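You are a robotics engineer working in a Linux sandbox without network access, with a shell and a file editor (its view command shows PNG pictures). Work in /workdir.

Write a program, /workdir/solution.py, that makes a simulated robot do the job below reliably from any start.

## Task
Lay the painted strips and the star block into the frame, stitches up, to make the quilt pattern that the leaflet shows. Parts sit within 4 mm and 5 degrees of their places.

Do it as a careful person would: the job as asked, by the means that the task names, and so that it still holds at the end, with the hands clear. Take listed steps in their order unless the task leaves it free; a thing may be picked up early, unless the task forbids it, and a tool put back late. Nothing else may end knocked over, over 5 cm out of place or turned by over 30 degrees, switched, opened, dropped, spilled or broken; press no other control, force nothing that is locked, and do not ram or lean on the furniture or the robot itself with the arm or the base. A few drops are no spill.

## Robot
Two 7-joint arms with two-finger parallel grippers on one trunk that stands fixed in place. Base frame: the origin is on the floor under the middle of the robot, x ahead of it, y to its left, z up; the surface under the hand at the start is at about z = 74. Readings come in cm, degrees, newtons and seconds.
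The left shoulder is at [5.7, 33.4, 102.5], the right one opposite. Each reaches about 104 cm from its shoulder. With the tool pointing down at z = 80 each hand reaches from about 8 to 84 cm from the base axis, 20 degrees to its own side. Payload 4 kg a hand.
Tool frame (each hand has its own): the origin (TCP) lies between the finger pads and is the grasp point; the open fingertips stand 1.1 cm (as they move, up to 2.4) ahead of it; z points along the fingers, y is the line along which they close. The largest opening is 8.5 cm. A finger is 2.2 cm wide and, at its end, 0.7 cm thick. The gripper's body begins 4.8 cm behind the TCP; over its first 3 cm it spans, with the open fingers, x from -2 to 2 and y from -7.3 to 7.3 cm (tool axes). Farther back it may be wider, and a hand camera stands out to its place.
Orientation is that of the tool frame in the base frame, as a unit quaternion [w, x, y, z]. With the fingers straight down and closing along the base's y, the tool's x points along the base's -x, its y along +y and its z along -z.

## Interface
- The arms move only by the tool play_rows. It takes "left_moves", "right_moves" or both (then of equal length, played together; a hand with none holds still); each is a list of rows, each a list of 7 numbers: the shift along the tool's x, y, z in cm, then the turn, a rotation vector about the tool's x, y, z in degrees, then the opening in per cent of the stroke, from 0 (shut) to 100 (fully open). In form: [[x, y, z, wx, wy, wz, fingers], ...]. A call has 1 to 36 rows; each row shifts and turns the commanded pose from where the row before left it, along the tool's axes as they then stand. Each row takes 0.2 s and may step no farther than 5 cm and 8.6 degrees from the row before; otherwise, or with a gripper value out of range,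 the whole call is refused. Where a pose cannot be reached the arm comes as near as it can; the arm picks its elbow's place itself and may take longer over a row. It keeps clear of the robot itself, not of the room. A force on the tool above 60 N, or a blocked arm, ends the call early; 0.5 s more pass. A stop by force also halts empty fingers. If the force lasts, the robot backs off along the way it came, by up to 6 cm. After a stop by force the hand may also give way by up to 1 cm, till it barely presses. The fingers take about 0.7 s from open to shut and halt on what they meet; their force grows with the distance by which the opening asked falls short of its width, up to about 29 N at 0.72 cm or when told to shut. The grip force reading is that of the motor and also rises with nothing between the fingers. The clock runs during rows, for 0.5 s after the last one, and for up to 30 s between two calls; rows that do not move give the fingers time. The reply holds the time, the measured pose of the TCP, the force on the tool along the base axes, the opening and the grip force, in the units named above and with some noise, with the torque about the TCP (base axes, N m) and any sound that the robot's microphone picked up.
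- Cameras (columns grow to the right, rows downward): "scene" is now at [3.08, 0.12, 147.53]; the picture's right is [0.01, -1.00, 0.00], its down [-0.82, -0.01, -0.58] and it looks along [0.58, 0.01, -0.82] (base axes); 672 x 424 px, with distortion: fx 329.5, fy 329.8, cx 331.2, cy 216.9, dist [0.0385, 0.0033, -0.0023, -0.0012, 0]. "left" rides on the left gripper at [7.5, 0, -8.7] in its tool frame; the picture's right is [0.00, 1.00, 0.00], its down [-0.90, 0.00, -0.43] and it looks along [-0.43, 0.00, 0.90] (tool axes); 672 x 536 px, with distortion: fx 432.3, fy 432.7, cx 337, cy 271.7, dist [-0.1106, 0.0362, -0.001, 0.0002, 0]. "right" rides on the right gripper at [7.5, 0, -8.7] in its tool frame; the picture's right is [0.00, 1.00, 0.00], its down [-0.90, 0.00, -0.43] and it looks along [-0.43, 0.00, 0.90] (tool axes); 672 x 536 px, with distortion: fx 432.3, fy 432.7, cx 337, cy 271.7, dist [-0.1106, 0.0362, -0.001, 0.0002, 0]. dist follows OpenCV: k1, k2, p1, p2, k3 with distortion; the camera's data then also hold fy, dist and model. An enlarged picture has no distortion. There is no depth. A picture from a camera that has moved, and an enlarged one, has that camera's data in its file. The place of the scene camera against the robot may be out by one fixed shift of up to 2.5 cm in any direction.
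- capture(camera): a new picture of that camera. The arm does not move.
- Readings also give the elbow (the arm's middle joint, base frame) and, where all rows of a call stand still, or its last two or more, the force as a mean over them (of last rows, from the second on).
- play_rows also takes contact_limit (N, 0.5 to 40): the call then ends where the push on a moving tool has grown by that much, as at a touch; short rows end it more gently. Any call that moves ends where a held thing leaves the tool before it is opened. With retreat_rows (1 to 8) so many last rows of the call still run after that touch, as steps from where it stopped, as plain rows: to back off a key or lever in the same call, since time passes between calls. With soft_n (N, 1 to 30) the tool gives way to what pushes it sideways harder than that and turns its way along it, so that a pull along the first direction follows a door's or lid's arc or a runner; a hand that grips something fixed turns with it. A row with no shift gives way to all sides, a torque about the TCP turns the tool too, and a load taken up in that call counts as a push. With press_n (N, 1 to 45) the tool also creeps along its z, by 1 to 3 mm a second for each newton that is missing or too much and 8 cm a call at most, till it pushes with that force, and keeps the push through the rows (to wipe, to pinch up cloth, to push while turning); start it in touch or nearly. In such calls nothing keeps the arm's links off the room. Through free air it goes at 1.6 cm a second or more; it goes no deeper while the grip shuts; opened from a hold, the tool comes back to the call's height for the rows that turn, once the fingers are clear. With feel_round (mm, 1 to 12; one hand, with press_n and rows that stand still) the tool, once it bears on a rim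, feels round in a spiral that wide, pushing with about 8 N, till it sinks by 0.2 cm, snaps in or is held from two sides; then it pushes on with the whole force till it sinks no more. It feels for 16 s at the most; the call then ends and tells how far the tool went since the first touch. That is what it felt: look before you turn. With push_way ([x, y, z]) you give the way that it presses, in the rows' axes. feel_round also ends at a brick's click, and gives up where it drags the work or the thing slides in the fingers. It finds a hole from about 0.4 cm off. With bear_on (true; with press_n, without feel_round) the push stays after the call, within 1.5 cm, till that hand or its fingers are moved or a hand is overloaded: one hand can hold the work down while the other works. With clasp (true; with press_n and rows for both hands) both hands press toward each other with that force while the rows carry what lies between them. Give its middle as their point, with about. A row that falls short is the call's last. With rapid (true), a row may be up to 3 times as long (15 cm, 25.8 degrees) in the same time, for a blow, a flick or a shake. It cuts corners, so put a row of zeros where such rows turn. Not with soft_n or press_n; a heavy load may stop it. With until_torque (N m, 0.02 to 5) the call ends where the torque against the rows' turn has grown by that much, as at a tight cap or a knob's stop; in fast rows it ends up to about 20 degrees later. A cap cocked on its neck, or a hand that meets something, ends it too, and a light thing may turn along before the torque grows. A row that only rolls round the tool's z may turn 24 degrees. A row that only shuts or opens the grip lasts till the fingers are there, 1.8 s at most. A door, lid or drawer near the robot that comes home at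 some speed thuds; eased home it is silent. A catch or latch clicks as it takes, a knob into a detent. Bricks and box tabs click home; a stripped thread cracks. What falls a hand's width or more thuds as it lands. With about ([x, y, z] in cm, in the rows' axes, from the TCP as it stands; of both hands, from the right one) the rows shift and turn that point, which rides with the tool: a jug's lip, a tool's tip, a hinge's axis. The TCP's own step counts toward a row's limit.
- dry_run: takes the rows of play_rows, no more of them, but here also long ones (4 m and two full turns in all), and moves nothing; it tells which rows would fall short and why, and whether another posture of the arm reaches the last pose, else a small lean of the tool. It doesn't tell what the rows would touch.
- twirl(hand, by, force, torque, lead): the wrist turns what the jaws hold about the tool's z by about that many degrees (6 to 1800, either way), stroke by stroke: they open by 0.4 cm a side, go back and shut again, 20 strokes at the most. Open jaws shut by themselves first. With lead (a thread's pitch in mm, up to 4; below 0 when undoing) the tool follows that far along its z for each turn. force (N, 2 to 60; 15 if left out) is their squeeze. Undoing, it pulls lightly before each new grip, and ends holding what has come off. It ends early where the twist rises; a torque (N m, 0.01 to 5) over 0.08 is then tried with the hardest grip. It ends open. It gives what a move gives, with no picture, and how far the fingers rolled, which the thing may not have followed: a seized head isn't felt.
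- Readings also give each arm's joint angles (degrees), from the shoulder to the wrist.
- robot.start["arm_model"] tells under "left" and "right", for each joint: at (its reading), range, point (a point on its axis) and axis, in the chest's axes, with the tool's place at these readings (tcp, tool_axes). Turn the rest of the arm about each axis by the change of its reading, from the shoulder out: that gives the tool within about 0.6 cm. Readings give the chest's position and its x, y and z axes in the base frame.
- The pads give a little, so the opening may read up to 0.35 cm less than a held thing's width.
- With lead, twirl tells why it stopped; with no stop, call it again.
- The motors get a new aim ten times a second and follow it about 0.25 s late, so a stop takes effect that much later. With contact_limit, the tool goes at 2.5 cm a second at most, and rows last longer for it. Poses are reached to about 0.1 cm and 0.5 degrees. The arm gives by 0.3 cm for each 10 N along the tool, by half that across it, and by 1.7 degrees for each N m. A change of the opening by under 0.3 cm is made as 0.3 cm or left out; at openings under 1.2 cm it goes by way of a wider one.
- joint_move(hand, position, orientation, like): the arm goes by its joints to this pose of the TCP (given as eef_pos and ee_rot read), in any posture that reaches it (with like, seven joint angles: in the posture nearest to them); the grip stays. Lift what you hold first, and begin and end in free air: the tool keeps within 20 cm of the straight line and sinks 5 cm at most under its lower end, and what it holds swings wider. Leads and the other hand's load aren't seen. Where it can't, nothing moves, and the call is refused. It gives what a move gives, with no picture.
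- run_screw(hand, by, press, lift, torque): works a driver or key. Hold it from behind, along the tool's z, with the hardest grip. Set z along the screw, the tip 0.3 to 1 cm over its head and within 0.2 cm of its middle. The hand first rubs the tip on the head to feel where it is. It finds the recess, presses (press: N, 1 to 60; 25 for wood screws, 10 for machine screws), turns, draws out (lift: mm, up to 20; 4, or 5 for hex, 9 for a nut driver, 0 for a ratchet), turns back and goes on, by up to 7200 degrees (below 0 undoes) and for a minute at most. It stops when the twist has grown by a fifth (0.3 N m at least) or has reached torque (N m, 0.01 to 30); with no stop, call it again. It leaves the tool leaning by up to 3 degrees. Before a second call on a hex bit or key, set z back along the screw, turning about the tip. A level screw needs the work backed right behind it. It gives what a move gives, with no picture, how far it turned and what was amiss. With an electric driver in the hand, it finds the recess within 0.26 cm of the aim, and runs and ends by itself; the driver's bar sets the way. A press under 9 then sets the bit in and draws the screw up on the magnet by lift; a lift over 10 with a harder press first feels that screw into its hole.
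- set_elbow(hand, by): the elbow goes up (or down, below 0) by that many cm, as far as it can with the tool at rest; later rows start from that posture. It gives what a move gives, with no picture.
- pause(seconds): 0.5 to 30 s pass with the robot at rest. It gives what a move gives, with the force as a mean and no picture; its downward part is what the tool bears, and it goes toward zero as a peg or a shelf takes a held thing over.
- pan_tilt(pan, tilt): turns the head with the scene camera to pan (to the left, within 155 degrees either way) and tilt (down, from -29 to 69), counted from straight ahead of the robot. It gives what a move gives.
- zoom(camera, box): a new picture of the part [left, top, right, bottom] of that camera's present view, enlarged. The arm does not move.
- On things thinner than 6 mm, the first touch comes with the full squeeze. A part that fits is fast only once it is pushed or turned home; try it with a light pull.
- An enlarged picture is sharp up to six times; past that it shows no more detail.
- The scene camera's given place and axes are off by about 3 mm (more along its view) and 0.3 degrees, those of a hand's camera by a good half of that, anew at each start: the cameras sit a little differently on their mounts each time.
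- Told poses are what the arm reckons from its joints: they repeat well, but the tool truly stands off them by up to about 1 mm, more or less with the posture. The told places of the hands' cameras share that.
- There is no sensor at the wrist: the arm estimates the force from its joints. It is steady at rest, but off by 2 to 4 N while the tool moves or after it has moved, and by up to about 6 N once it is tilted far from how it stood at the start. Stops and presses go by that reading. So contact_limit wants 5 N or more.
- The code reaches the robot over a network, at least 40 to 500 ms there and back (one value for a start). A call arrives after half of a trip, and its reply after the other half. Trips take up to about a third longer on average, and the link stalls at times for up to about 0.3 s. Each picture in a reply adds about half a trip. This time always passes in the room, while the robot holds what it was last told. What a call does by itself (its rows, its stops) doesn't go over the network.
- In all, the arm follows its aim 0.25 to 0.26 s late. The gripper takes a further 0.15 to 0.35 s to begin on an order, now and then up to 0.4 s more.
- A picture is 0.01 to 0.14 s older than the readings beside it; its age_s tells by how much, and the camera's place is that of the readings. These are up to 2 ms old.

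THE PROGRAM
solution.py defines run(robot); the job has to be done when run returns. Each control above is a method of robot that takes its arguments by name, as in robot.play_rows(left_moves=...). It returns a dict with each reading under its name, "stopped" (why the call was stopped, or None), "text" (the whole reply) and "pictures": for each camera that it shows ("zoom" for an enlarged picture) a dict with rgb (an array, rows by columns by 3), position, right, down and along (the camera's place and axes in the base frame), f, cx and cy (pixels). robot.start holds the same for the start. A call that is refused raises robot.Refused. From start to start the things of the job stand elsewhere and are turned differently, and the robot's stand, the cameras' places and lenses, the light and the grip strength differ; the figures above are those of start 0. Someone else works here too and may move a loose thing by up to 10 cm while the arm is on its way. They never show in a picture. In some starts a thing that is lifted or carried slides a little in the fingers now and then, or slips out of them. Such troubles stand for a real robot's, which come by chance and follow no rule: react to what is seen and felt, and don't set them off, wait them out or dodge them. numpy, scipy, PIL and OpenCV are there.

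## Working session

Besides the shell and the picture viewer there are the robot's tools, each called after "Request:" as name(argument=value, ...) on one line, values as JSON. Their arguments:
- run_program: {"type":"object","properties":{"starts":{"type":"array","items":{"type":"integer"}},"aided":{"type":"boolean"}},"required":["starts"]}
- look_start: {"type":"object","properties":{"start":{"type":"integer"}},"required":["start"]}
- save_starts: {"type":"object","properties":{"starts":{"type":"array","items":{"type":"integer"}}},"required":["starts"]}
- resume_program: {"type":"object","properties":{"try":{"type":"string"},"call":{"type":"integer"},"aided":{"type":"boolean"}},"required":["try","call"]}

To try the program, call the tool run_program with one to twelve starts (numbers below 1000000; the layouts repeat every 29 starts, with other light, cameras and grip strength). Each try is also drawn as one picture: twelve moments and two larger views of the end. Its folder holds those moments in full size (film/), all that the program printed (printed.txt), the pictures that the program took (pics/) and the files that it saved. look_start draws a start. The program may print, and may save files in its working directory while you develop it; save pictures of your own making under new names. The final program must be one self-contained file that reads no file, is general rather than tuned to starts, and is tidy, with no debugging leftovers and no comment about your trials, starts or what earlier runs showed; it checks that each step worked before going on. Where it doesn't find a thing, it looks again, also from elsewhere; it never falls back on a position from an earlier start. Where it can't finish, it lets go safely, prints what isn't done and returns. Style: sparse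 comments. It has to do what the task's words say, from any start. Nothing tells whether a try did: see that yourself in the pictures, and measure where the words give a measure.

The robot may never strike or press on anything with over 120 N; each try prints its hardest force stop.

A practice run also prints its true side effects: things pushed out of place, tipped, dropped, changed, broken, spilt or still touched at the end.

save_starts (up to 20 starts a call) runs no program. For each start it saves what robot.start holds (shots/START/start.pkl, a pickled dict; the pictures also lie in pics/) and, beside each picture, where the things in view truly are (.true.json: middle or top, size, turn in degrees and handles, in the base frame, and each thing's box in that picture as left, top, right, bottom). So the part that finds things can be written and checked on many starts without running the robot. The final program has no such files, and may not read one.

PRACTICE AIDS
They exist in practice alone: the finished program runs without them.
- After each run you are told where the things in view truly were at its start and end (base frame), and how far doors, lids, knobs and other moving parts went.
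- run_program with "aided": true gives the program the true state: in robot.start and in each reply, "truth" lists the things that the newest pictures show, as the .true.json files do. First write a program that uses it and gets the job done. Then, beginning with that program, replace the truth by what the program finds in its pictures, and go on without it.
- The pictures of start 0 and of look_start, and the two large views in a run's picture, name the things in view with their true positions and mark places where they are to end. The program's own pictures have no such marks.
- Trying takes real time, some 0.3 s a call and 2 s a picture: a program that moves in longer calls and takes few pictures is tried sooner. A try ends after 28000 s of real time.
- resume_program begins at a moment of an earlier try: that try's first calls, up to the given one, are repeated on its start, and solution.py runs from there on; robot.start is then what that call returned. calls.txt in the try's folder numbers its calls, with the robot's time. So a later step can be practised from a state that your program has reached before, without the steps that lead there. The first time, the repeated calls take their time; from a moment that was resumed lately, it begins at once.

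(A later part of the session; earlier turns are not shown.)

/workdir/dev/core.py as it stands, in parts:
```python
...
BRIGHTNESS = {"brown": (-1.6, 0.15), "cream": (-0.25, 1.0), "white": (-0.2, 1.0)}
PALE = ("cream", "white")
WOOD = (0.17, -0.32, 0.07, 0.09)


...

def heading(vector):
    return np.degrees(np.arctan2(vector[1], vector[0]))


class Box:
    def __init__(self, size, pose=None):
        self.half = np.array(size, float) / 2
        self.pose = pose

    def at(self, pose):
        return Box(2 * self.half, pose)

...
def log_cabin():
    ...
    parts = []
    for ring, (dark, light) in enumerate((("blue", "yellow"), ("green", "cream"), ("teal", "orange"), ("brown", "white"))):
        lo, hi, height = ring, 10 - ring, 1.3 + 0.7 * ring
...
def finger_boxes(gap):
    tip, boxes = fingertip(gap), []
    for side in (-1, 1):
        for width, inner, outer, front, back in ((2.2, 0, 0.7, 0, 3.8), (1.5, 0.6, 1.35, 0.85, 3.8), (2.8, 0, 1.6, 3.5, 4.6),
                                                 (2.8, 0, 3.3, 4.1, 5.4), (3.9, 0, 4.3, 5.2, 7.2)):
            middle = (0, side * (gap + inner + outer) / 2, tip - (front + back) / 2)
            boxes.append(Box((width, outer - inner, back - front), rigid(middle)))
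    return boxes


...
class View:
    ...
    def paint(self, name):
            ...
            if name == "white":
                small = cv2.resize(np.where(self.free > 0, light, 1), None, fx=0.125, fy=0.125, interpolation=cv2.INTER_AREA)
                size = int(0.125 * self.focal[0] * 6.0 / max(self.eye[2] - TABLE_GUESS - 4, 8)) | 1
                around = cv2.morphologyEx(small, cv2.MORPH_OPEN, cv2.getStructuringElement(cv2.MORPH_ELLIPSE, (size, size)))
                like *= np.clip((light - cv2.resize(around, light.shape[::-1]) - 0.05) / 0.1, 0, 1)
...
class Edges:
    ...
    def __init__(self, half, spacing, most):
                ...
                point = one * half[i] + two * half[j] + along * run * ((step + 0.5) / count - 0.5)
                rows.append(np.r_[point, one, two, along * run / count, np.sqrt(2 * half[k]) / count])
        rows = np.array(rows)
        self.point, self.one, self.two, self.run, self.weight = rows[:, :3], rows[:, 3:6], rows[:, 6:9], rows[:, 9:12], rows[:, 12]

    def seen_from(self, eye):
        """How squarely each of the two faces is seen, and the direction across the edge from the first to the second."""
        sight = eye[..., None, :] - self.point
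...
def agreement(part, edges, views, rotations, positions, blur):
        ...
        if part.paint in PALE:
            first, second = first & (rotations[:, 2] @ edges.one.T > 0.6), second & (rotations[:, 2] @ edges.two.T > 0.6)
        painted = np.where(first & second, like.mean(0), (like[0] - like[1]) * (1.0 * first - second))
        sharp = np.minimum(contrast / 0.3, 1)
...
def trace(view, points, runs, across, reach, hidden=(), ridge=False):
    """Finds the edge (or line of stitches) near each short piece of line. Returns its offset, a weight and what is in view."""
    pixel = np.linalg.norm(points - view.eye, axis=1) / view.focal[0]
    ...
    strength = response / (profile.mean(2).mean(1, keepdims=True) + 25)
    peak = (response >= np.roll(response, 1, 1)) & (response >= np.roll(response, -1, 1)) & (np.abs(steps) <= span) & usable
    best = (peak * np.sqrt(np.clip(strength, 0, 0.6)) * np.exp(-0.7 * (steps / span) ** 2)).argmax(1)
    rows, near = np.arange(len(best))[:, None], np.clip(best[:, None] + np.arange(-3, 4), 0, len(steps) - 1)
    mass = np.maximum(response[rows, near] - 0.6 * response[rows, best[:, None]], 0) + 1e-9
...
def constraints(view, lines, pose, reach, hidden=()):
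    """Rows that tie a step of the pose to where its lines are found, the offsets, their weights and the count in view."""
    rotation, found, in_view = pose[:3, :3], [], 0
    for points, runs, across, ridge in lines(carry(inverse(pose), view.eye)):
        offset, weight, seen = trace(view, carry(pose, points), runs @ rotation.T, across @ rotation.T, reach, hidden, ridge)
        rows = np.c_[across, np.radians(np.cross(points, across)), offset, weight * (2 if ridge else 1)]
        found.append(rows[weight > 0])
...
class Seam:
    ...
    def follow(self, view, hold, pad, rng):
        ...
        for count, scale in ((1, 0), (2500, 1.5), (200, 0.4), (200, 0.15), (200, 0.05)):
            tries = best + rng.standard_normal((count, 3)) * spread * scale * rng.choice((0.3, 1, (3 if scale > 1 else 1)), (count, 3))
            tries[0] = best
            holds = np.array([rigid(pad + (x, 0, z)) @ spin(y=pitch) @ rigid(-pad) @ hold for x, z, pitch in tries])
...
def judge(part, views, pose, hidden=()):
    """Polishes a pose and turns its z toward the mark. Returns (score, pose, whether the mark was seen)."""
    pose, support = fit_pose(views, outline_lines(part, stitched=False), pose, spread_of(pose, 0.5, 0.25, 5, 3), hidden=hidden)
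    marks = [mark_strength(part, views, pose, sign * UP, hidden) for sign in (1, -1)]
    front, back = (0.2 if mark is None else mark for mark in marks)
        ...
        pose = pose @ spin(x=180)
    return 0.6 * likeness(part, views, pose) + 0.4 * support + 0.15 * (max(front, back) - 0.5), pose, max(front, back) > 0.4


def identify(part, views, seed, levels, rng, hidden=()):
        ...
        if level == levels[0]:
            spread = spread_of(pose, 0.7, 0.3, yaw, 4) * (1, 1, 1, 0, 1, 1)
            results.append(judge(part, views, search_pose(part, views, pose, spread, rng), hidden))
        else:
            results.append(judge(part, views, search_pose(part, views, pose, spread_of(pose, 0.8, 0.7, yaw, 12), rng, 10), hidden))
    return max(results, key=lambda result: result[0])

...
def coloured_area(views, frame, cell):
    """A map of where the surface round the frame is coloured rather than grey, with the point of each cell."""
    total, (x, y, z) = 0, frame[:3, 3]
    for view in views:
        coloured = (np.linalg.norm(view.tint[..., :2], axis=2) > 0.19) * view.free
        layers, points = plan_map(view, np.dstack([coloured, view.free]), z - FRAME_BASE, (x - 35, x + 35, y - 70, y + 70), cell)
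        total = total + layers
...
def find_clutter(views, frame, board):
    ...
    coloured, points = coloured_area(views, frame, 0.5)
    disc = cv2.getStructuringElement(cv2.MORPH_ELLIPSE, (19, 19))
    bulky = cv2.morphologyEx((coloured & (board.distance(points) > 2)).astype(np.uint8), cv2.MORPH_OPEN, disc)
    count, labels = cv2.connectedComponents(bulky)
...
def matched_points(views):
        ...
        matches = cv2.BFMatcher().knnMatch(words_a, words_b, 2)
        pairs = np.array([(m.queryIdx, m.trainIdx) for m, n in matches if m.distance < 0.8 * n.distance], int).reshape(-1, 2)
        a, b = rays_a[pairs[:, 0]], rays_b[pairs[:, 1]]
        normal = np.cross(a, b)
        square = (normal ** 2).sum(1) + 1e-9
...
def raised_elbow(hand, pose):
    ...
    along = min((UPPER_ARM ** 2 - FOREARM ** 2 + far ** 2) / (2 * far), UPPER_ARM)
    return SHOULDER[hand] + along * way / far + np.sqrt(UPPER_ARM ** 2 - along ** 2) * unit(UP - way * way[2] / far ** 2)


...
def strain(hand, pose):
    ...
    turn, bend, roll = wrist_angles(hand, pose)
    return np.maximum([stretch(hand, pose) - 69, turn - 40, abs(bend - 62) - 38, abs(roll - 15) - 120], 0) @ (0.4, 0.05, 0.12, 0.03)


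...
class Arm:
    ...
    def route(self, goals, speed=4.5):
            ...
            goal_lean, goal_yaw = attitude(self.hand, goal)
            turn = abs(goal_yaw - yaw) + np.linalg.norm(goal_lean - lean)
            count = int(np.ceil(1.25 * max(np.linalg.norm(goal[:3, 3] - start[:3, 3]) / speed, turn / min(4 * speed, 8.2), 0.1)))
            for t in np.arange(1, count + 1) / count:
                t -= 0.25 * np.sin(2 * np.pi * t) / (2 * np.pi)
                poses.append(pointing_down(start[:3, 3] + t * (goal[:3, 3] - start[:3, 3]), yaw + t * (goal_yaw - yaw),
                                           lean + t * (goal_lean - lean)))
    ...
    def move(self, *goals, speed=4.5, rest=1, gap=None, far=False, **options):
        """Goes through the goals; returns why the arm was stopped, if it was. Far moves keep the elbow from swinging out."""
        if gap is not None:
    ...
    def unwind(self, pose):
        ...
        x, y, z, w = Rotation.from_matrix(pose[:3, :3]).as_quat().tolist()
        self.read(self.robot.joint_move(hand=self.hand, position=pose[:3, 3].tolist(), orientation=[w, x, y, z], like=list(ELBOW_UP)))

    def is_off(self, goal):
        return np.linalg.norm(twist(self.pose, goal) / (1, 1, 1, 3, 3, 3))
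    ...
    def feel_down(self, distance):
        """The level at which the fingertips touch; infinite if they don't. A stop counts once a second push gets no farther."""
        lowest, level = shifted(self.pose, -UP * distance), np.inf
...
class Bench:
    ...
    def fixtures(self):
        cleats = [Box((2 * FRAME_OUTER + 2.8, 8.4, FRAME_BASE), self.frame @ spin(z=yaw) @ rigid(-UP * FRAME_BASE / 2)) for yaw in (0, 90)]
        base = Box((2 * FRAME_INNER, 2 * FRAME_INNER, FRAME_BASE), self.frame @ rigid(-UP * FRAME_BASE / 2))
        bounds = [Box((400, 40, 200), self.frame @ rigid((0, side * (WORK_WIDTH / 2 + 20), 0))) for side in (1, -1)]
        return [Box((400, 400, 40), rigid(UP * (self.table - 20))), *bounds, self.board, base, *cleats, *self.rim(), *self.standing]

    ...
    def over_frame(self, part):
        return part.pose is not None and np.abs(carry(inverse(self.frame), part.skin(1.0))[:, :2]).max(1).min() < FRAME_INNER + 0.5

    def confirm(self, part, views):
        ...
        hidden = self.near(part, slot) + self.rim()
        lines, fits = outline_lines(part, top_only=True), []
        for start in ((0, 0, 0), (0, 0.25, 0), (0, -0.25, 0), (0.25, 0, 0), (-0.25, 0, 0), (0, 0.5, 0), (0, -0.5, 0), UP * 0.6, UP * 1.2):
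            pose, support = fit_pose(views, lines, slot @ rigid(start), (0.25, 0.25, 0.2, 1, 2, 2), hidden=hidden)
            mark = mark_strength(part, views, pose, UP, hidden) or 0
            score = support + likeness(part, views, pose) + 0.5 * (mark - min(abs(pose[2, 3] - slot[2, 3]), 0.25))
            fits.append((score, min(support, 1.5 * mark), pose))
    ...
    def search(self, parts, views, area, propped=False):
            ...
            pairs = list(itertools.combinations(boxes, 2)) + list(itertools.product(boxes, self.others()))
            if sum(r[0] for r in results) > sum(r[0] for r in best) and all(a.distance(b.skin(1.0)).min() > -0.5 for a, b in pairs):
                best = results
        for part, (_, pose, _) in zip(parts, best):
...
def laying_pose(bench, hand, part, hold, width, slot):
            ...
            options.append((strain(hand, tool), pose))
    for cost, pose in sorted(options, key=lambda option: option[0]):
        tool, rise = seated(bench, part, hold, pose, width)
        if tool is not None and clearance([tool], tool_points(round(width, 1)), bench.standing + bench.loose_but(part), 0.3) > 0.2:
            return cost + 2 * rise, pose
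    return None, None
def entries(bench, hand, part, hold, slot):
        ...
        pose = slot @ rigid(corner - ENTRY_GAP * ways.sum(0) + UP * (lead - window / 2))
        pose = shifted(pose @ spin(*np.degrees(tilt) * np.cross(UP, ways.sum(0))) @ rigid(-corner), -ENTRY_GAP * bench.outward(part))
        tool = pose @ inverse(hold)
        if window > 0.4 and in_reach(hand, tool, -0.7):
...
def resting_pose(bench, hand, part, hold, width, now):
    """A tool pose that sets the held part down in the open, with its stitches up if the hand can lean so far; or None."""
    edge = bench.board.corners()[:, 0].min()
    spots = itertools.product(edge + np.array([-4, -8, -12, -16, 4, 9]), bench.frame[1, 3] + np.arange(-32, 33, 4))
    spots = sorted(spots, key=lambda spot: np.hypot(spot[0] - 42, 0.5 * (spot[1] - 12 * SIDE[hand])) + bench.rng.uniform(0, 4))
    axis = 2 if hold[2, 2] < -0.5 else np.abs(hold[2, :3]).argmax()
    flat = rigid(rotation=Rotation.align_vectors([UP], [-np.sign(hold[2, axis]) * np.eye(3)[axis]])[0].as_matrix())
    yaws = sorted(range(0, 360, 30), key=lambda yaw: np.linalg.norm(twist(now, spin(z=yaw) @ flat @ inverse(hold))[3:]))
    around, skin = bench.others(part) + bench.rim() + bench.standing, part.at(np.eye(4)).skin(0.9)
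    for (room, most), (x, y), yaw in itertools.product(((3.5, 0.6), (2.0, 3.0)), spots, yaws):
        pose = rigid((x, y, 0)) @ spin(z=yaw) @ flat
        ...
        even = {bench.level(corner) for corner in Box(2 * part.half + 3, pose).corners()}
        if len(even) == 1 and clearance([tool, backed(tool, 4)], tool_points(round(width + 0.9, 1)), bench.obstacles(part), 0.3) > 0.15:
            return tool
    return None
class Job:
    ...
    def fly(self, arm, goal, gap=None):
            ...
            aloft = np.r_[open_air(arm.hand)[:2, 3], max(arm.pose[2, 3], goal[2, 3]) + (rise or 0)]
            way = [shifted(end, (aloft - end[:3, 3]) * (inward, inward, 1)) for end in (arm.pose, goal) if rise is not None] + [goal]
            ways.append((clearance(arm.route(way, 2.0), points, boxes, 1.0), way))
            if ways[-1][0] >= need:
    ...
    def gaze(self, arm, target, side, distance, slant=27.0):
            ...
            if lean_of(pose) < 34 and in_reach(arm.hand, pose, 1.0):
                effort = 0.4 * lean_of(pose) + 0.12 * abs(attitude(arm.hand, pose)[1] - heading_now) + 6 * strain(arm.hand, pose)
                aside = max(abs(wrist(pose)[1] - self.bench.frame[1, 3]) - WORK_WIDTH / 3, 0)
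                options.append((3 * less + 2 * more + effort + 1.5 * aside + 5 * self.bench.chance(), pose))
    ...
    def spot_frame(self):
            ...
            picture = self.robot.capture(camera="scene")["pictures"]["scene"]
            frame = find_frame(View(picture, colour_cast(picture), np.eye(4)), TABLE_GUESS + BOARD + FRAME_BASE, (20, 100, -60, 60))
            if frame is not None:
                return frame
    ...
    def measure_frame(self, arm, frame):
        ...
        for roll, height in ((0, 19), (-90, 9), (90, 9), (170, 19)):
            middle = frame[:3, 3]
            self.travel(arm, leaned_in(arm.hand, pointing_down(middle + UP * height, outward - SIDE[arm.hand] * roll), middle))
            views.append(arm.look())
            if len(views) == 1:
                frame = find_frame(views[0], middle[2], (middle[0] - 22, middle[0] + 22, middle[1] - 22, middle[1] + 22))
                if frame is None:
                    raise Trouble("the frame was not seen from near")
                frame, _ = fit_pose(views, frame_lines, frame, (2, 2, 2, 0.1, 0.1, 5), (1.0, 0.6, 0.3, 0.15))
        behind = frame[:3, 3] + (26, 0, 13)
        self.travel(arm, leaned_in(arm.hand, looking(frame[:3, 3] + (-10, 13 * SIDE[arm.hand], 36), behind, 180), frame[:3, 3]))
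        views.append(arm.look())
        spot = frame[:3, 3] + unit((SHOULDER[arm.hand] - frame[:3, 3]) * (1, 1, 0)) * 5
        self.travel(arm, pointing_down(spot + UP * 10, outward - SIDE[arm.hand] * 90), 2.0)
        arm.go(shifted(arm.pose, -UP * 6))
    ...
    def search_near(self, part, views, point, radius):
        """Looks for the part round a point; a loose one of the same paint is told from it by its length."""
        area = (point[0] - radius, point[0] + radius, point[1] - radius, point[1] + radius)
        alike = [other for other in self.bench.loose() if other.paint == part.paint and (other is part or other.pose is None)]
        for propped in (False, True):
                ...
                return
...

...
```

```bash
cd /workdir/dev && cp core.py core_015.py && python3 - <<'EOF'
from ed import *
FILES=(A,B,C_,D,E_,F,G)
def r(old,new):
    hits=[f for f in FILES if old in open(f).read()]
    assert len(hits)==1 and open(hits[0]).read().count(old)==1,(old,hits)
    sub(hits[0],old,new)
r('WOOD = (0.17, -0.32, 0.07, 0.09)\n','')
r('''    for ring, (dark, light) in enumerate((("blue", "yellow"), ("green", "cream"), ("teal", "orange"), ("brown", "white"))):''',
  '''    for ring, (dark, light) in enumerate(RINGS):''')
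r('PALE = ("cream", "white")\n','PALE = ("cream", "white")\nRINGS = (("blue", "yellow"), ("green", "cream"), ("teal", "orange"), ("brown", "white"))\n')
r('''    tip, boxes = fingertip(gap), []
    for side in (-1, 1):
        for width, inner, outer, front, back in ((2.2, 0, 0.7, 0, 3.8), (1.5, 0.6, 1.35, 0.85, 3.8), (2.8, 0, 1.6, 3.5, 4.6),
                                                 (2.8, 0, 3.3, 4.1, 5.4), (3.9, 0, 4.3, 5.2, 7.2)):
            middle = (0, side * (gap + inner + outer) / 2, tip - (front + back) / 2)
            boxes.append(Box((width, outer - inner, back - front), rigid(middle)))
    return boxes
''','''    links = ((2.2, 0, 0.7, 0, 3.8), (1.5, 0.6, 1.35, 0.85, 3.8), (2.8, 0, 1.6, 3.5, 4.6), (2.8, 0, 3.3, 4.1, 5.4),
             (3.9, 0, 4.3, 5.2, 7.2))
    boxes = []
    for side, (width, inner, outer, front, back) in itertools.product((-1, 1), links):
        middle = (0, side * (gap + inner + outer) / 2, fingertip(gap) - (front + back) / 2)
        boxes.append(Box((width, outer - inner, back - front), rigid(middle)))
    return boxes
''')
r('''def heading(vector):
    return np.degrees(np.arctan2(vector[1], vector[0]))
''','''def heading(vector):
    return np.degrees(np.arctan2(vector[1], vector[0]))


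def area_round(point, ahead, aside):
    return point[0] - ahead, point[0] + ahead, point[1] - aside, point[1] + aside


def disc(size):
    return cv2.getStructuringElement(cv2.MORPH_ELLIPSE, (size, size))
''')
r('''                small = cv2.resize(np.where(self.free > 0, light, 1), None, fx=0.125, fy=0.125, interpolation=cv2.INTER_AREA)
''','''                small = np.where(self.free > 0, light, 1)
                small = cv2.resize(small, None, fx=0.125, fy=0.125, interpolation=cv2.INTER_AREA)
''')
r('cv2.morphologyEx(small, cv2.MORPH_OPEN, cv2.getStructuringElement(cv2.MORPH_ELLIPSE, (size, size)))','cv2.morphologyEx(small, cv2.MORPH_OPEN, disc(size))')
r('''    disc = cv2.getStructuringElement(cv2.MORPH_ELLIPSE, (19, 19))
''','')
r('cv2.MORPH_OPEN, disc)','cv2.MORPH_OPEN, disc(19))')
r('''        rows = np.array(rows)
        self.point, self.one, self.two, self.run, self.weight = rows[:, :3], rows[:, 3:6], rows[:, 6:9], rows[:, 9:12], rows[:, 12]
''','''        self.point, self.one, self.two, self.run, self.weight = map(np.array, zip(*rows))
''')
r('rows.append(np.r_[point, one, two, along * run / count, np.sqrt(2 * half[k]) / count])','rows.append((point, one, two, along * run / count, np.sqrt(2 * half[k]) / count))')
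r('"""How squarely each of the two faces is seen, and the direction across the edge from the first to the second."""','"""How squarely each of the two faces is seen, and the direction across the edge from one to the other."""')
r('''            first, second = first & (rotations[:, 2] @ edges.one.T > 0.6), second & (rotations[:, 2] @ edges.two.T > 0.6)
''','''            first &= rotations[:, 2] @ edges.one.T > 0.6
            second &= rotations[:, 2] @ edges.two.T > 0.6
''')
r('"""Finds the edge (or line of stitches) near each short piece of line. Returns its offset, a weight and what is in view."""','"""Finds the edge (or the stitches) near each short piece of line. Returns offsets, weights and what is in view."""')
r('''    peak = (response >= np.roll(response, 1, 1)) & (response >= np.roll(response, -1, 1)) & (np.abs(steps) <= span) & usable
''','''    peak = (response >= np.roll(response, 1, 1)) & (response >= np.roll(response, -1, 1))
    peak &= (np.abs(steps) <= span) & usable
''')
r('"""Rows that tie a step of the pose to where its lines are found, the offsets, their weights and the count in view."""','"""Rows that tie a step of the pose to where its lines are found, with offsets, weights and the count in view."""')
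r('''        offset, weight, seen = trace(view, carry(pose, points), runs @ rotation.T, across @ rotation.T, reach, hidden, ridge)
''','''        placed = carry(pose, points), runs @ rotation.T, across @ rotation.T
        offset, weight, seen = trace(view, *placed, reach, hidden, ridge)
''')
r('''            tries = best + rng.standard_normal((count, 3)) * spread * scale * rng.choice((0.3, 1, (3 if scale > 1 else 1)), (count, 3))
''','''            sizes = (0.3, 1, 3 if scale > 1 else 1)
            tries = best + rng.standard_normal((count, 3)) * spread * scale * rng.choice(sizes, (count, 3))
''')
r('''    pose, support = fit_pose(views, outline_lines(part, stitched=False), pose, spread_of(pose, 0.5, 0.25, 5, 3), hidden=hidden)
''','''    lines = outline_lines(part, stitched=False)
    pose, support = fit_pose(views, lines, pose, spread_of(pose, 0.5, 0.25, 5, 3), hidden=hidden)
''')
r('''    return 0.6 * likeness(part, views, pose) + 0.4 * support + 0.15 * (max(front, back) - 0.5), pose, max(front, back) > 0.4
''','''    mark = max(front, back)
    return 0.6 * likeness(part, views, pose) + 0.4 * support + 0.15 * (mark - 0.5), pose, mark > 0.4
''')
r('''            spread = spread_of(pose, 0.7, 0.3, yaw, 4) * (1, 1, 1, 0, 1, 1)
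            results.append(judge(part, views, search_pose(part, views, pose, spread, rng), hidden))
        else:
            results.append(judge(part, views, search_pose(part, views, pose, spread_of(pose, 0.8, 0.7, yaw, 12), rng, 10), hidden))
''','''            pose = search_pose(part, views, pose, spread_of(pose, 0.7, 0.3, yaw, 4) * (1, 1, 1, 0, 1, 1), rng)
        else:
            pose = search_pose(part, views, pose, spread_of(pose, 0.8, 0.7, yaw, 12), rng, rounds=10)
        results.append(judge(part, views, pose, hidden))
''')
r('''    total, (x, y, z) = 0, frame[:3, 3]
''','''    total, area = 0, area_round(frame[:3, 3], 35, 70)
''')
r('z - FRAME_BASE, (x - 35, x + 35, y - 70, y + 70), cell)','frame[2, 3] - FRAME_BASE, area, cell)')
r('''        pairs = np.array([(m.queryIdx, m.trainIdx) for m, n in matches if m.distance < 0.8 * n.distance], int).reshape(-1, 2)
        a, b = rays_a[pairs[:, 0]], rays_b[pairs[:, 1]]
''','''        distinct = [best for best, second in matches if best.distance < 0.8 * second.distance]
        a, b = rays_a[[match.queryIdx for match in distinct]], rays_b[[match.trainIdx for match in distinct]]
''')
r('''    return SHOULDER[hand] + along * way / far + np.sqrt(UPPER_ARM ** 2 - along ** 2) * unit(UP - way * way[2] / far ** 2)
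''','''    upward = unit(UP - way * way[2] / far ** 2)
    return SHOULDER[hand] + along * way / far + np.sqrt(UPPER_ARM ** 2 - along ** 2) * upward
''')
r('''    return np.maximum([stretch(hand, pose) - 69, turn - 40, abs(bend - 62) - 38, abs(roll - 15) - 120], 0) @ (0.4, 0.05, 0.12, 0.03)
''','''    excess = [stretch(hand, pose) - 69, turn - 40, abs(bend - 62) - 38, abs(roll - 15) - 120]
    return np.maximum(excess, 0) @ (0.4, 0.05, 0.12, 0.03)
''')
r('''            turn = abs(goal_yaw - yaw) + np.linalg.norm(goal_lean - lean)
            count = int(np.ceil(1.25 * max(np.linalg.norm(goal[:3, 3] - start[:3, 3]) / speed, turn / min(4 * speed, 8.2), 0.1)))
''','''            shift, turn = goal[:3, 3] - start[:3, 3], abs(goal_yaw - yaw) + np.linalg.norm(goal_lean - lean)
            count = int(np.ceil(1.25 * max(np.linalg.norm(shift) / speed, turn / min(4 * speed, 8.2), 0.1)))
''')
r('pointing_down(start[:3, 3] + t * (goal[:3, 3] - start[:3, 3]), yaw','pointing_down(start[:3, 3] + t * shift, yaw')
r('"""Goes through the goals; returns why the arm was stopped, if it was. Far moves keep the elbow from swinging out."""','"""Goes through the goals; returns why the arm was stopped, if it was. Far moves keep the elbow up."""')
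r('''        self.read(self.robot.joint_move(hand=self.hand, position=pose[:3, 3].tolist(), orientation=[w, x, y, z], like=list(ELBOW_UP)))
''','''        self.read(self.robot.joint_move(hand=self.hand, position=pose[:3, 3].tolist(), orientation=[w, x, y, z],
                                        like=list(ELBOW_UP)))
''')
r('''"""The level at which the fingertips touch; infinite if they don't. A stop counts once a second push gets no farther."""''','''"""The level at which two pushes in a row stop the fingertips; infinite if there is none."""''')
r('''        cleats = [Box((2 * FRAME_OUTER + 2.8, 8.4, FRAME_BASE), self.frame @ spin(z=yaw) @ rigid(-UP * FRAME_BASE / 2)) for yaw in (0, 90)]
        base = Box((2 * FRAME_INNER, 2 * FRAME_INNER, FRAME_BASE), self.frame @ rigid(-UP * FRAME_BASE / 2))
''','''        under = self.frame @ rigid(-UP * FRAME_BASE / 2)
        base = Box((2 * FRAME_INNER, 2 * FRAME_INNER, FRAME_BASE), under)
        cleats = [Box((2 * FRAME_OUTER + 2.8, 8.4, FRAME_BASE), under @ spin(z=yaw)) for yaw in (0, 90)]
        table = Box((400, 400, 40), rigid(UP * (self.table - 20)))
''')
r('return [Box((400, 400, 40), rigid(UP * (self.table - 20))), *bounds,','return [table, *bounds,')
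r('''        return part.pose is not None and np.abs(carry(inverse(self.frame), part.skin(1.0))[:, :2]).max(1).min() < FRAME_INNER + 0.5
''','''        return np.abs(carry(inverse(self.frame), part.skin(1.0))[:, :2]).max(1).min() < FRAME_INNER + 0.5
''')
r('''        lines, fits = outline_lines(part, top_only=True), []
        for start in ((0, 0, 0), (0, 0.25, 0), (0, -0.25, 0), (0.25, 0, 0), (-0.25, 0, 0), (0, 0.5, 0), (0, -0.5, 0), UP * 0.6, UP * 1.2):
            pose, support = fit_pose(views, lines, slot @ rigid(start), (0.25, 0.25, 0.2, 1, 2, 2), hidden=hidden)
''','''        lines, fits = outline_lines(part, top_only=True), []
        for guess in ((0, 0, 0), (0, 0.25, 0), (0, -0.25, 0), (0.25, 0, 0), (-0.25, 0, 0), (0, 0.5, 0), (0, -0.5, 0),
                      (0, 0, 0.6), (0, 0, 1.2)):
            pose, support = fit_pose(views, lines, slot @ rigid(guess), (0.25, 0.25, 0.2, 1, 2, 2), hidden=hidden)
''')
r('''            if sum(r[0] for r in results) > sum(r[0] for r in best) and all(a.distance(b.skin(1.0)).min() > -0.5 for a, b in pairs):
''','''            better = sum(result[0] for result in results) > sum(result[0] for result in best)
            if better and all(a.distance(b.skin(1.0)).min() > -0.5 for a, b in pairs):
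''')
r('''    for cost, pose in sorted(options, key=lambda option: option[0]):
        tool, rise = seated(bench, part, hold, pose, width)
        if tool is not None and clearance([tool], tool_points(round(width, 1)), bench.standing + bench.loose_but(part), 0.3) > 0.2:
''','''    around = bench.standing + bench.loose_but(part)
    for cost, pose in sorted(options, key=lambda option: option[0]):
        tool, rise = seated(bench, part, hold, pose, width)
        if tool is not None and clearance([tool], tool_points(round(width, 1)), around, 0.3) > 0.2:
''')
r('''        pose = shifted(pose @ spin(*np.degrees(tilt) * np.cross(UP, ways.sum(0))) @ rigid(-corner), -ENTRY_GAP * bench.outward(part))
''','''        pose = pose @ spin(*np.degrees(tilt) * np.cross(UP, ways.sum(0))) @ rigid(-corner)
        pose = shifted(pose, -ENTRY_GAP * bench.outward(part))
''')
r('"""A tool pose that sets the held part down in the open, with its stitches up if the hand can lean so far; or None."""','"""A tool pose that sets the held part down in the open, stitches up if the hand can lean so far; or None."""')
r('''    spots = sorted(spots, key=lambda spot: np.hypot(spot[0] - 42, 0.5 * (spot[1] - 12 * SIDE[hand])) + bench.rng.uniform(0, 4))
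''','''    handy = np.array([42, 12 * SIDE[hand]])
    spots = sorted(spots, key=lambda spot: np.linalg.norm((spot - handy) * (1, 0.5)) + bench.rng.uniform(0, 4))
''')
r('''        if len(even) == 1 and clearance([tool, backed(tool, 4)], tool_points(round(width + 0.9, 1)), bench.obstacles(part), 0.3) > 0.15:
''','''        if len(even) == 1 and clearance([tool, backed(tool, 4)], fingers, bench.obstacles(part), 0.3) > 0.15:
''')
r('''    around, skin = bench.others(part) + bench.rim() + bench.standing, part.at(np.eye(4)).skin(0.9)
''','''    around = bench.others(part) + bench.rim() + bench.standing
    skin, fingers = part.at(np.eye(4)).skin(0.9), tool_points(round(width + 0.9, 1))
''')
r('''            way = [shifted(end, (aloft - end[:3, 3]) * (inward, inward, 1)) for end in (arm.pose, goal) if rise is not None] + [goal]
''','''            ends = () if rise is None else (arm.pose, goal)
            way = [shifted(end, (aloft - end[:3, 3]) * (inward, inward, 1)) for end in ends] + [goal]
''')
r('''                effort = 0.4 * lean_of(pose) + 0.12 * abs(attitude(arm.hand, pose)[1] - heading_now) + 6 * strain(arm.hand, pose)
''','''                turn = abs(attitude(arm.hand, pose)[1] - heading_now)
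                effort = 0.4 * lean_of(pose) + 0.12 * turn + 6 * strain(arm.hand, pose)
''')
r('''            frame = find_frame(View(picture, colour_cast(picture), np.eye(4)), TABLE_GUESS + BOARD + FRAME_BASE, (20, 100, -60, 60))
''','''            view = View(picture, colour_cast(picture), np.eye(4))
            frame = find_frame(view, TABLE_GUESS + BOARD + FRAME_BASE, (20, 100, -60, 60))
''')
r('''            self.travel(arm, leaned_in(arm.hand, pointing_down(middle + UP * height, outward - SIDE[arm.hand] * roll), middle))
''','''            above = pointing_down(middle + UP * height, outward - SIDE[arm.hand] * roll)
            self.travel(arm, leaned_in(arm.hand, above, middle))
''')
r('(middle[0] - 22, middle[0] + 22, middle[1] - 22, middle[1] + 22))','area_round(middle, 22, 22))')
r('''        behind = frame[:3, 3] + (26, 0, 13)
        self.travel(arm, leaned_in(arm.hand, looking(frame[:3, 3] + (-10, 13 * SIDE[arm.hand], 36), behind, 180), frame[:3, 3]))
        views.append(arm.look())
        spot = frame[:3, 3] + unit((SHOULDER[arm.hand] - frame[:3, 3]) * (1, 1, 0)) * 5
''','''        middle = frame[:3, 3]
        beyond = looking(middle + (-10, 13 * SIDE[arm.hand], 36), middle + (26, 0, 13), 180)
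        self.travel(arm, leaned_in(arm.hand, beyond, middle))
        views.append(arm.look())
        spot = middle + unit((SHOULDER[arm.hand] - middle) * (1, 1, 0)) * 5
''')
r('''        area = (point[0] - radius, point[0] + radius, point[1] - radius, point[1] + radius)
        alike = [other for other in self.bench.loose() if other.paint == part.paint and (other is part or other.pose is None)]
        for propped in (False, True):
            self.bench.search(alike, views, area, propped)
''','''        sought = [other for other in self.bench.loose() if other is part or other.pose is None]
        alike = [other for other in sought if other.paint == part.paint]
        for propped in (False, True):
            self.bench.search(alike, views, area_round(point, radius, radius), propped)
''')
r('''            if self.search_near(part, self.look_round(self.arm_near(point), point, np.array([0, 1.0, 0]), 36, 14), point, 22):
''','''            views = self.look_round(self.arm_near(point), point, np.array([0, 1.0, 0]), 36, 14)
            if self.search_near(part, views, point, 22):
''')
r('''            score, pose, marked = judge(part, views, search_pose(part, views, pose, spread_of(pose, 0.2, 0.15, 2, 1.5), self.rng), hidden)
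''','''            pose = search_pose(part, views, pose, spread_of(pose, 0.2, 0.15, 2, 1.5), self.rng)
            score, pose, marked = judge(part, views, pose, hidden)
''')
r('''        options = ranked(self.bench, part, [grasp for grasp in grasps if grasp.cost < 3]) or ranked(self.bench, part, grasps)
''','''        plain = [grasp for grasp in grasps if grasp.cost < 3]
        options = ranked(self.bench, part, plain) or ranked(self.bench, part, grasps)
''')
r('''        grasps = [grasp for grasp in deep_grasps(part, (-45, -40, -35, 35, 40, 45), offsets=(-0.5, 0, 0.5)) if grasp.tool[2, 2] < -0.5]
        for _, hand, grasp in ranked(self.bench, part, grasps):
''','''        grasps = deep_grasps(part, (-45, -40, -35, 35, 40, 45), offsets=(-0.5, 0, 0.5))
        for _, hand, grasp in ranked(self.bench, part, [grasp for grasp in grasps if grasp.tool[2, 2] < -0.5]):
''')
r('''        grasps = deep_grasps(part, (0, -10, 10), offsets=[apart + more for more in (0, 1.2, 2.4) if apart + more < part.half[0]])
''','''        offsets = [apart + more for more in (0, 1.2, 2.4) if apart + more < part.half[0]]
        grasps = deep_grasps(part, (0, -10, 10), offsets=offsets)
''')
r('''        grasp = min((Grasp(part, -face, sign * down, apart, 0, 1.0) for sign in (1, -1)), key=lambda g: g.tool[:3, 0] @ giver.hold[0, :3])
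''','''        ends = [Grasp(part, -face, sign * down, apart, 0, 1.0) for sign in (1, -1)]
        grasp = min(ends, key=lambda end: end.tool[:3, 0] @ giver.hold[0, :3])
''')
r('''"""Checks the new part, and that the others still lie right; from the first that doesn't, they count as loose."""''','''"""Checks the new part and those laid before; from the first that lies wrong, they count as loose again."""''')
r('''    print("Not done: " + ", ".join(part.name for part in missing) + " not in place." if missing else "All parts lie in the frame.")''',
'''    if missing:
        print("Not done; not in place: " + ", ".join(part.name for part in missing) + ".")
    else:
        print("All parts lie in the frame.")''')
r('''                self.inspect(other)
                if bench.over_frame(other):
                    return self.set_aside(other)
''','''                self.inspect(other)
                return self.set_aside(other) if bench.over_frame(other) else None
''')
r('''            except (Trouble, self.robot.Refused) as trouble:
''','''            except Exception as trouble:
''')
sub(H,"def print(*a,**k):\n    if 'file' in k: _print(*a,**k)\n    else: log('!!',*a);","def print(*a,**k):\n    if 'file' in k: _print(*a,**k)\n    else:\n        if sys.exc_info()[0] not in (None,Trouble): log('!! EXC',traceback.format_exc()); STATE.setdefault('said',[]).insert(0,'EXC')\n        log('!!',*a);")
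EOF
./build.sh; python3 lint.py 120 | cut -c1-175
```

```text
1678 lines; >120: 0 >130: 0 max 120
```

```bash
cd /workdir/dev && ./build.sh && python3 lint.py 120 && diff <(python3 -c "print(open('core_015.py').read())") core.py | grep -c '^[<>]'; (python3 t_conf.py 0 015_100 015_111 > /tmp/o1 2>&1 & timeout 500 python3 fake.py 0 0 3 9 > /tmp/o2 2>&1; wait); cat /tmp/o1; tail -12 /tmp/o2 | cut -c1-200; cat t_sur.py | head -40
```

```text
1678 lines; >120: 0 >130: 0 max 120
187
015_100
[0, 0]
015_111
[0, 0]
0 laid 17 tH t 1043 calls 540 elb 56 wall 15 inspect short blue strip slant [0.19, 0.19, 0.33] (12s)
3 laid 17  t 981 calls 514 elb 42 wall 13 inspect long teal strip slant [0.32, 0.33, 0.33] (11s)
9 laid 17 S t 979 calls 512 elb 42 wall 8 inspect long teal strip slant [0.0, 0.19, 0.33] (11s)
from sv import *
from t_loc import draw
import time,sys
bad=[];E=[]
for s in eval(sys.argv[1]):
    o,V=loadsv(s); fr=o['right'][0]; rng=np.random.default_rng(0); T=truth(s)
    b=C.find_board(V['sur'],fr); l=C.find_leaflet(V['sur']+V['cal'],b,rng); t0=time.time()
    B=C.Bench(fr,b,l,rng); x,y=fr[:2,3]; views=V['sur']
    for paint in ('red','blue','teal','green','orange','yellow','brown','cream','white'):
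        B.search([p for p in B.parts if p.paint==paint],views,(x-40,x+32,y-60,y+60))
        for v in views: v.paints.clear()
    print(s,'t %.0f'%(time.time()-t0),' '.join('%d'%(100*p.score) for p in B.parts))
    for p in B.parts:
        t=T.get(p.name)
        if p.pose is None: print('  ',p.name,'NONE'); continue
        if t is None: continue
        e=p.pose[:3,3]-t['centre']; ey=C.wrap(C.heading(p.pose[:3,0])-t['yaw'],180); tilt=np.degrees(np.arccos(p.pose[2,2])); E.append([*e,ey])
        if np.abs(e).max()>.3 or abs(ey)>3 or abs(tilt-t['tilt'])>4 or not p.marked:
            print('  ',p.name,e.round(2),'yaw %.1f tilt %.0f/%d'%(ey,tilt,t['tilt']),p.marked)
            for v in C.best_views(views,p,2):
                im=cv2.resize(v.rgb[...,::-1],None,fx=2,fy=2,interpolation=cv2.INTER_CUBIC).clip(0,255).astype('u1'); draw(im,v,p,(255,0,255),2)
                im=cv2.getRectSubPix(im,(250,250),tuple(v.project(np.array(t['centre']))*2)); cv2.putText(im,f'{s} {p.name}',(3,15),0,.5,(0,255,0)); bad.append(im)
E=np.array(E); print(np.percentile(E,[2,16,50,84,98],0).round(2))
if bad: mont(bad[:32],8)
```

```bash
cd /workdir && dev/mk.sh dev/x_log.py
```

```text
(no output)
```

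Request:
run_program(starts=[116,117,118,119,120,122])

```text
start 116: the program ran to its end; ended at 1565 s after 782 calls; force stops 0; side effects: none; picture: runs/016_start116/film.png
truly, at the start (base frame, cm): short white strip middle [35.7, 15.6, 75.7], turned -58.0 degrees; long white strip middle [74.2, 0.5, 76.6], turned 33.0 degrees; short brown strip middle [77.4, 25.2, 76.6], turned 8.0 degrees; short orange strip middle [55.8, -16.5, 76.2], turned 124.0 degrees; long brown strip middle [56.4, 23.6, 76.6], turned -82.0 degrees; long orange strip middle [77.6, -30.8, 76.2], turned 171.0 degrees; short teal strip middle [74.5, 15.0, 76.2], turned 34.0 degrees; short cream strip middle [44.3, -35.8, 75.7], turned 160.0 degrees; long teal strip middle [55.2, -34.2, 76.2], turned -90.0 degrees; long cream strip middle [60.8, 32.5, 75.9], turned -90.0 degrees; short green strip middle [66.4, -33.3, 75.9], turned -90.0 degrees; short yellow strip middle [44.0, 18.0, 74.9], turned -88.0 degrees; long green strip middle [36.9, -21.0, 75.0], turned -52.0 degrees; long yellow strip middle [67.5, 33.9, 75.5], turned -117.0 degrees; short blue strip middle [60.3, -36.2, 75.5], turned 98.0 degrees; long blue strip middle [40.2, 32.7, 74.6], turned 87.0 degrees
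truly, at the end (base frame, cm): short white strip middle [58.0, -3.2, 77.5], turned -180.0 degrees; long white strip middle [61.1, -1.3, 77.5], turned 90.0 degrees; short brown strip middle [59.1, 2.6, 77.5], turned 0.0 degrees; short orange strip middle [58.1, -5.0, 77.1], turned 0.0 degrees; long brown strip middle [55.3, -0.4, 77.5], turned 90.0 degrees; long orange strip middle [62.8, -1.2, 77.1], turned -90.0 degrees; short teal strip middle [59.1, 4.3, 77.1], turned 0.0 degrees; short cream strip middle [58.2, -6.7, 76.8], turned 0.0 degrees; long teal strip middle [53.5, -0.3, 77.1], turned -90.0 degrees; long cream strip middle [64.6, -1.2, 76.8], turned 90.0 degrees; short green strip middle [59.1, 6.1, 76.8], turned -180.0 degrees; short yellow strip middle [58.2, -8.5, 76.4], turned -180.0 degrees; long green strip middle [51.8, -0.3, 76.8], turned -90.0 degrees; long yellow strip middle [66.3, -1.2, 76.4], turned 90.0 degrees; short blue strip middle [59.0, 7.8, 76.4], turned 0.0 degrees; long blue strip middle [50.0, -0.3, 76.4], turned -90.0 degrees
laid 17 real 1630 cpu 38 ['All parts lie in the frame.']

start 117: the program ran to its end; ended at 1448 s after 817 calls; force stops 0; side effects: none; picture: runs/016_start117/film.png
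truly, at the start (base frame, cm): short white strip middle [42.7, 30.4, 74.9], turned -57.0 degrees; long white strip middle [72.9, 6.3, 76.6], turned 18.0 degrees; short brown strip middle [74.8, 40.2, 76.6], turned 54.0 degrees; short orange strip middle [42.5, -20.1, 74.9], turned 58.0 degrees; long brown strip middle [48.0, 41.7, 76.6], turned 17.0 degrees; long orange strip middle [74.0, -31.8, 76.2], turned 52.0 degrees; short teal strip middle [76.3, 24.2, 76.2], turned -79.0 degrees; short cream strip middle [32.4, -25.4, 75.0], turned 174.0 degrees; long teal strip middle [39.3, -9.5, 75.3], turned -104.0 degrees; long cream strip middle [60.8, 37.5, 75.9], turned -90.0 degrees; short green strip middle [66.4, -28.3, 75.9], turned -90.0 degrees; short yellow strip middle [55.2, 36.6, 75.5], turned -90.0 degrees; long green strip middle [49.0, -34.3, 75.9], turned 5.0 degrees; long yellow strip middle [66.4, 35.7, 75.5], turned -90.0 degrees; short blue strip middle [61.1, -22.6, 75.5], turned -93.0 degrees; long blue strip middle [39.7, 16.1, 74.6], turned -117.0 degrees
truly, at the end (base frame, cm): short white strip middle [58.0, 1.7, 77.5], turned -180.0 degrees; long white strip middle [61.0, 3.6, 77.5], turned -90.0 degrees; short brown strip middle [58.8, 7.4, 77.5], turned 0.0 degrees; short orange strip middle [58.2, -0.1, 77.1], turned 0.0 degrees; long brown strip middle [55.2, 4.5, 77.5], turned -90.0 degrees; long orange strip middle [62.7, 3.7, 77.1], turned 90.0 degrees; short teal strip middle [59.1, 9.2, 77.1], turned -180.0 degrees; short cream strip middle [58.1, -1.9, 76.8], turned 0.0 degrees; long teal strip middle [53.4, 4.5, 77.1], turned -90.0 degrees; long cream strip middle [64.5, 3.7, 76.8], turned 90.0 degrees; short green strip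 middle [59.0, 10.9, 76.8], turned -180.0 degrees; short yellow strip middle [58.2, -3.6, 76.4], turned -180.0 degrees; long green strip middle [51.7, 4.6, 76.8], turned 90.0 degrees; long yellow strip middle [66.2, 3.7, 76.4], turned 90.0 degrees; short blue strip middle [59.0, 12.7, 76.4], turned -180.0 degrees; long blue strip middle [49.9, 4.5, 76.4], turned 90.0 degrees
laid 17 real 1540 cpu 39 ['All parts lie in the frame.']

start 118: the program ran to its end; ended at 1489 s after 870 calls; force stops 0; side effects: none; picture: runs/016_start118/film.png
truly, at the start (base frame, cm): short white strip middle [37.1, 17.5, 75.7], turned -41.0 degrees; long white strip middle [73.1, -14.0, 76.6], turned 96.0 degrees; short brown strip middle [80.2, 7.9, 76.6], turned -166.0 degrees; short orange strip middle [43.3, 0.1, 75.3], turned -133.0 degrees; long brown strip middle [40.9, 32.6, 75.7], turned 86.0 degrees; long orange strip middle [78.7, -26.3, 76.2], turned 122.0 degrees; short teal strip middle [79.4, 15.7, 76.2], turned -130.0 degrees; short cream strip middle [44.8, -20.6, 75.0], turned 151.0 degrees; long teal strip middle [61.1, -18.2, 76.2], turned 97.0 degrees; long cream strip middle [67.2, 40.0, 75.9], turned -93.0 degrees; short green strip middle [75.5, -35.7, 75.9], turned 12.0 degrees; short yellow strip middle [61.7, 39.0, 75.5], turned 100.0 degrees; long green strip middle [52.2, -36.3, 75.9], turned 50.0 degrees; long yellow strip middle [77.8, 33.8, 75.5], turned 145.0 degrees; short blue strip middle [62.9, -33.1, 75.5], turned 96.0 degrees; long blue strip middle [57.8, 22.2, 75.5], turned 35.0 degrees
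truly, at the end (base frame, cm): short white strip middle [63.1, 1.6, 77.5], turned -180.0 degrees; long white strip middle [66.0, 3.6, 77.5], turned 90.0 degrees; short brown strip middle [64.1, 7.4, 77.5], turned -180.0 degrees; short orange strip middle [63.2, -0.1, 77.1], turned -180.0 degrees; long brown strip middle [60.3, 4.6, 77.5], turned -90.0 degrees; long orange strip middle [67.8, 3.6, 77.1], turned -90.0 degrees; short teal strip middle [64.0, 9.1, 77.1], turned -180.0 degrees; short cream strip middle [63.2, -1.9, 76.8], turned 0.0 degrees; long teal strip middle [58.5, 4.6, 77.1], turned 90.0 degrees; long cream strip middle [69.5, 3.6, 76.8], turned 90.0 degrees; short green strip middle [63.9, 10.9, 76.8], turned 0.0 degrees; short yellow strip middle [63.1, -3.7, 76.4], turned 0.0 degrees; long green strip middle [56.7, 4.6, 76.8], turned -90.0 degrees; long yellow strip middle [71.3, 3.6, 76.4], turned 90.0 degrees; short blue strip middle [64.0, 12.7, 76.4], turned 0.0 degrees; long blue strip middle [55.0, 4.5, 76.4], turned -90.0 degrees
laid 17 real 1561 cpu 41 ['the right arm stopped in row 5 (right hand): the he', 'the left arm stopped in row 4 (left hand): the held', 'the short white strip is not where it was.', 'All parts lie in the frame.']

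start 119: the program ran to its end; ended at 1638 s after 934 calls; force stops 0; side effects: none; picture: runs/016_start119/film.png
truly, at the start (base frame, cm): short white strip middle [40.9, 28.1, 75.7], turned 167.0 degrees; long white strip middle [75.3, -31.6, 76.6], turned 140.0 degrees; short brown strip middle [72.8, 22.9, 76.6], turned -25.0 degrees; short orange strip middle [35.7, 4.2, 75.3], turned -139.0 degrees; long brown strip middle [35.9, 13.3, 75.7], turned 24.0 degrees; long orange strip middle [73.6, -14.4, 76.2], turned 84.0 degrees; short teal strip middle [61.5, 25.8, 76.2], turned 27.0 degrees; short cream strip middle [52.8, -11.4, 75.9], turned -6.0 degrees; long teal strip middle [55.2, -29.2, 76.2], turned -90.0 degrees; long cream strip middle [69.5, 32.1, 75.9], turned -168.0 degrees; short green strip middle [67.1, -32.2, 75.9], turned -78.0 degrees; short yellow strip middle [54.3, 28.1, 75.5], turned 89.0 degrees; long green strip middle [46.0, -20.4, 75.9], turned -149.0 degrees; long yellow strip middle [71.7, 42.3, 75.5], turned 132.0 degrees; short blue strip middle [61.9, -24.9, 75.5], turned 92.0 degrees; long blue strip middle [49.6, 34.8, 75.5], turned -90.0 degrees
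truly, at the end (base frame, cm): short white strip middle [58.0, 1.7, 77.5], turned 0.0 degrees; long white strip middle [61.0, 3.8, 77.5], turned 90.0 degrees; short brown strip middle [59.0, 7.4, 77.5], turned 180.0 degrees; short orange strip middle [58.0, -0.1, 77.1], turned 180.0 degrees; long brown strip middle [55.2, 4.5, 77.5], turned -90.0 degrees; long orange strip middle [62.7, 3.8, 77.1], turned 90.0 degrees; short teal strip middle [59.1, 9.2, 77.1], turned 0.0 degrees; short cream strip middle [58.1, -1.8, 76.8], turned 180.0 degrees; long teal strip middle [53.4, 4.6, 77.1], turned -90.0 degrees; long cream strip middle [64.5, 3.6, 76.8], turned 90.0 degrees; short green strip middle [59.0, 11.0, 76.8], turned 180.0 degrees; short yellow strip middle [58.1, -3.6, 76.4], turned 0.0 degrees; long green strip middle [51.7, 4.5, 76.8], turned -90.0 degrees; long yellow strip middle [66.2, 3.7, 76.4], turned -90.0 degrees; short blue strip middle [59.0, 12.7, 76.4], turned 0.0 degrees; long blue strip middle [49.9, 4.5, 76.4], turned 90.0 degrees
laid 17 real 1669 cpu 45 ['the right arm stopped in row 5 (right hand): the he', 'the left arm stopped in row 6 (left hand): the held', 'All parts lie in the frame.']

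start 120: the program ran to its end; ended at 1288 s after 747 calls; force stops 0; side effects: none; picture: runs/016_start120/film.png
truly, at the start (base frame, cm): short white strip middle [57.2, 34.8, 76.6], turned 74.0 degrees; long white strip middle [76.1, -25.5, 76.6], turned 114.0 degrees; short brown strip middle [73.3, 35.5, 76.6], turned 177.0 degrees; short orange strip middle [42.3, -16.8, 75.3], turned 175.0 degrees; long brown strip middle [37.8, 15.2, 75.7], turned -116.0 degrees; long orange strip middle [74.8, 3.8, 76.2], turned 95.0 degrees; short teal strip middle [70.0, 23.7, 76.2], turned -161.0 degrees; short cream strip middle [36.9, -0.4, 75.0], turned -122.0 degrees; long teal strip middle [38.6, -24.1, 75.3], turned -17.0 degrees; long cream strip middle [60.8, 37.5, 75.9], turned -90.0 degrees; short green strip middle [64.9, -37.2, 75.7], turned 25.0 degrees; short yellow strip middle [29.7, 27.9, 74.6], turned -46.0 degrees; long green strip middle [43.6, -34.1, 75.7], turned 179.0 degrees; long yellow strip middle [71.2, 30.2, 75.5], turned 10.0 degrees; short blue strip middle [61.1, -18.9, 75.5], turned -76.0 degrees; long blue strip middle [47.8, 38.3, 75.5], turned 92.0 degrees
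truly, at the end (base frame, cm): short white strip middle [58.1, 1.6, 77.5], turned 0.0 degrees; long white strip middle [61.1, 3.5, 77.5], turned 90.0 degrees; short brown strip middle [59.0, 7.4, 77.5], turned -180.0 degrees; short orange strip middle [58.1, -0.1, 77.1], turned -180.0 degrees; long brown strip middle [55.3, 4.4, 77.5], turned 90.0 degrees; long orange strip middle [62.8, 3.6, 77.1], turned -90.0 degrees; short teal strip middle [59.0, 9.1, 77.1], turned -180.0 degrees; short cream strip middle [58.2, -1.9, 76.8], turned -180.0 degrees; long teal strip middle [53.6, 4.4, 77.1], turned -90.0 degrees; long cream strip middle [64.6, 3.6, 76.8], turned 90.0 degrees; short green strip middle [59.0, 10.9, 76.8], turned 0.0 degrees; short yellow strip middle [58.3, -3.6, 76.4], turned -180.0 degrees; long green strip middle [51.8, 4.4, 76.8], turned -90.0 degrees; long yellow strip middle [66.4, 3.6, 76.4], turned -90.0 degrees; short blue strip middle [59.0, 12.7, 76.4], turned -180.0 degrees; long blue strip middle [50.0, 4.5, 76.4], turned -90.0 degrees
laid 17 real 1368 cpu 36 ['All parts lie in the frame.']

start 122: the program ran to its end; ended at 1485 s after 773 calls; force stops 0; side effects: none; picture: runs/016_start122/film.png
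truly, at the start (base frame, cm): short white strip middle [43.9, -9.0, 75.7], turned -77.0 degrees; long white strip middle [78.2, -19.5, 76.6], turned 142.0 degrees; short brown strip middle [72.6, 13.8, 76.6], turned 77.0 degrees; short orange strip middle [48.6, -29.1, 75.9], turned 21.0 degrees; long brown strip middle [43.0, 20.5, 75.7], turned 123.0 degrees; long orange strip middle [77.1, -10.7, 76.2], turned 96.0 degrees; short teal strip middle [78.2, 4.0, 76.2], turned -171.0 degrees; short cream strip middle [40.7, -18.1, 75.0], turned -104.0 degrees; long teal strip middle [46.4, -43.4, 75.3], turned -86.0 degrees; long cream strip middle [65.8, 22.5, 75.9], turned -90.0 degrees; short green strip middle [75.8, -44.6, 75.9], turned -22.0 degrees; short yellow strip middle [44.0, 1.9, 74.6], turned 24.0 degrees; long green strip middle [58.1, -51.2, 75.9], turned -99.0 degrees; long yellow strip middle [75.3, 28.8, 75.5], turned 72.0 degrees; short blue strip middle [64.8, -29.4, 75.5], turned 124.0 degrees; long blue strip middle [54.6, 19.8, 75.5], turned -90.0 degrees
truly, at the end (base frame, cm): short white strip middle [63.0, -13.3, 77.5], turned 179.0 degrees; long white strip middle [65.9, -11.1, 77.5], turned 90.0 degrees; short brown strip middle [64.0, -7.5, 77.5], turned 0.0 degrees; short orange strip middle [63.1, -15.1, 77.1], turned 0.0 degrees; long brown strip middle [60.2, -10.3, 77.5], turned 90.0 degrees; long orange strip middle [67.7, -11.2, 77.1], turned 90.0 degrees; short teal strip middle [63.8, -5.8, 77.1], turned -180.0 degrees; short cream strip middle [63.1, -16.8, 76.8], turned -180.0 degrees; long teal strip middle [58.4, -10.4, 77.1], turned -90.0 degrees; long cream strip middle [69.4, -11.2, 76.8], turned 90.0 degrees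; short green strip middle [63.9, -4.0, 76.8], turned -180.0 degrees; short yellow strip middle [63.1, -18.6, 76.4], turned 0.0 degrees; long green strip middle [56.7, -10.4, 76.8], turned -90.0 degrees; long yellow strip middle [71.2, -11.3, 76.4], turned -90.0 degrees; short blue strip middle [63.9, -2.3, 76.4], turned 0.0 degrees; long blue strip middle [54.9, -10.5, 76.4], turned 90.0 degrees
laid 17 real 1519 cpu 38 ['All parts lie in the frame.']
```

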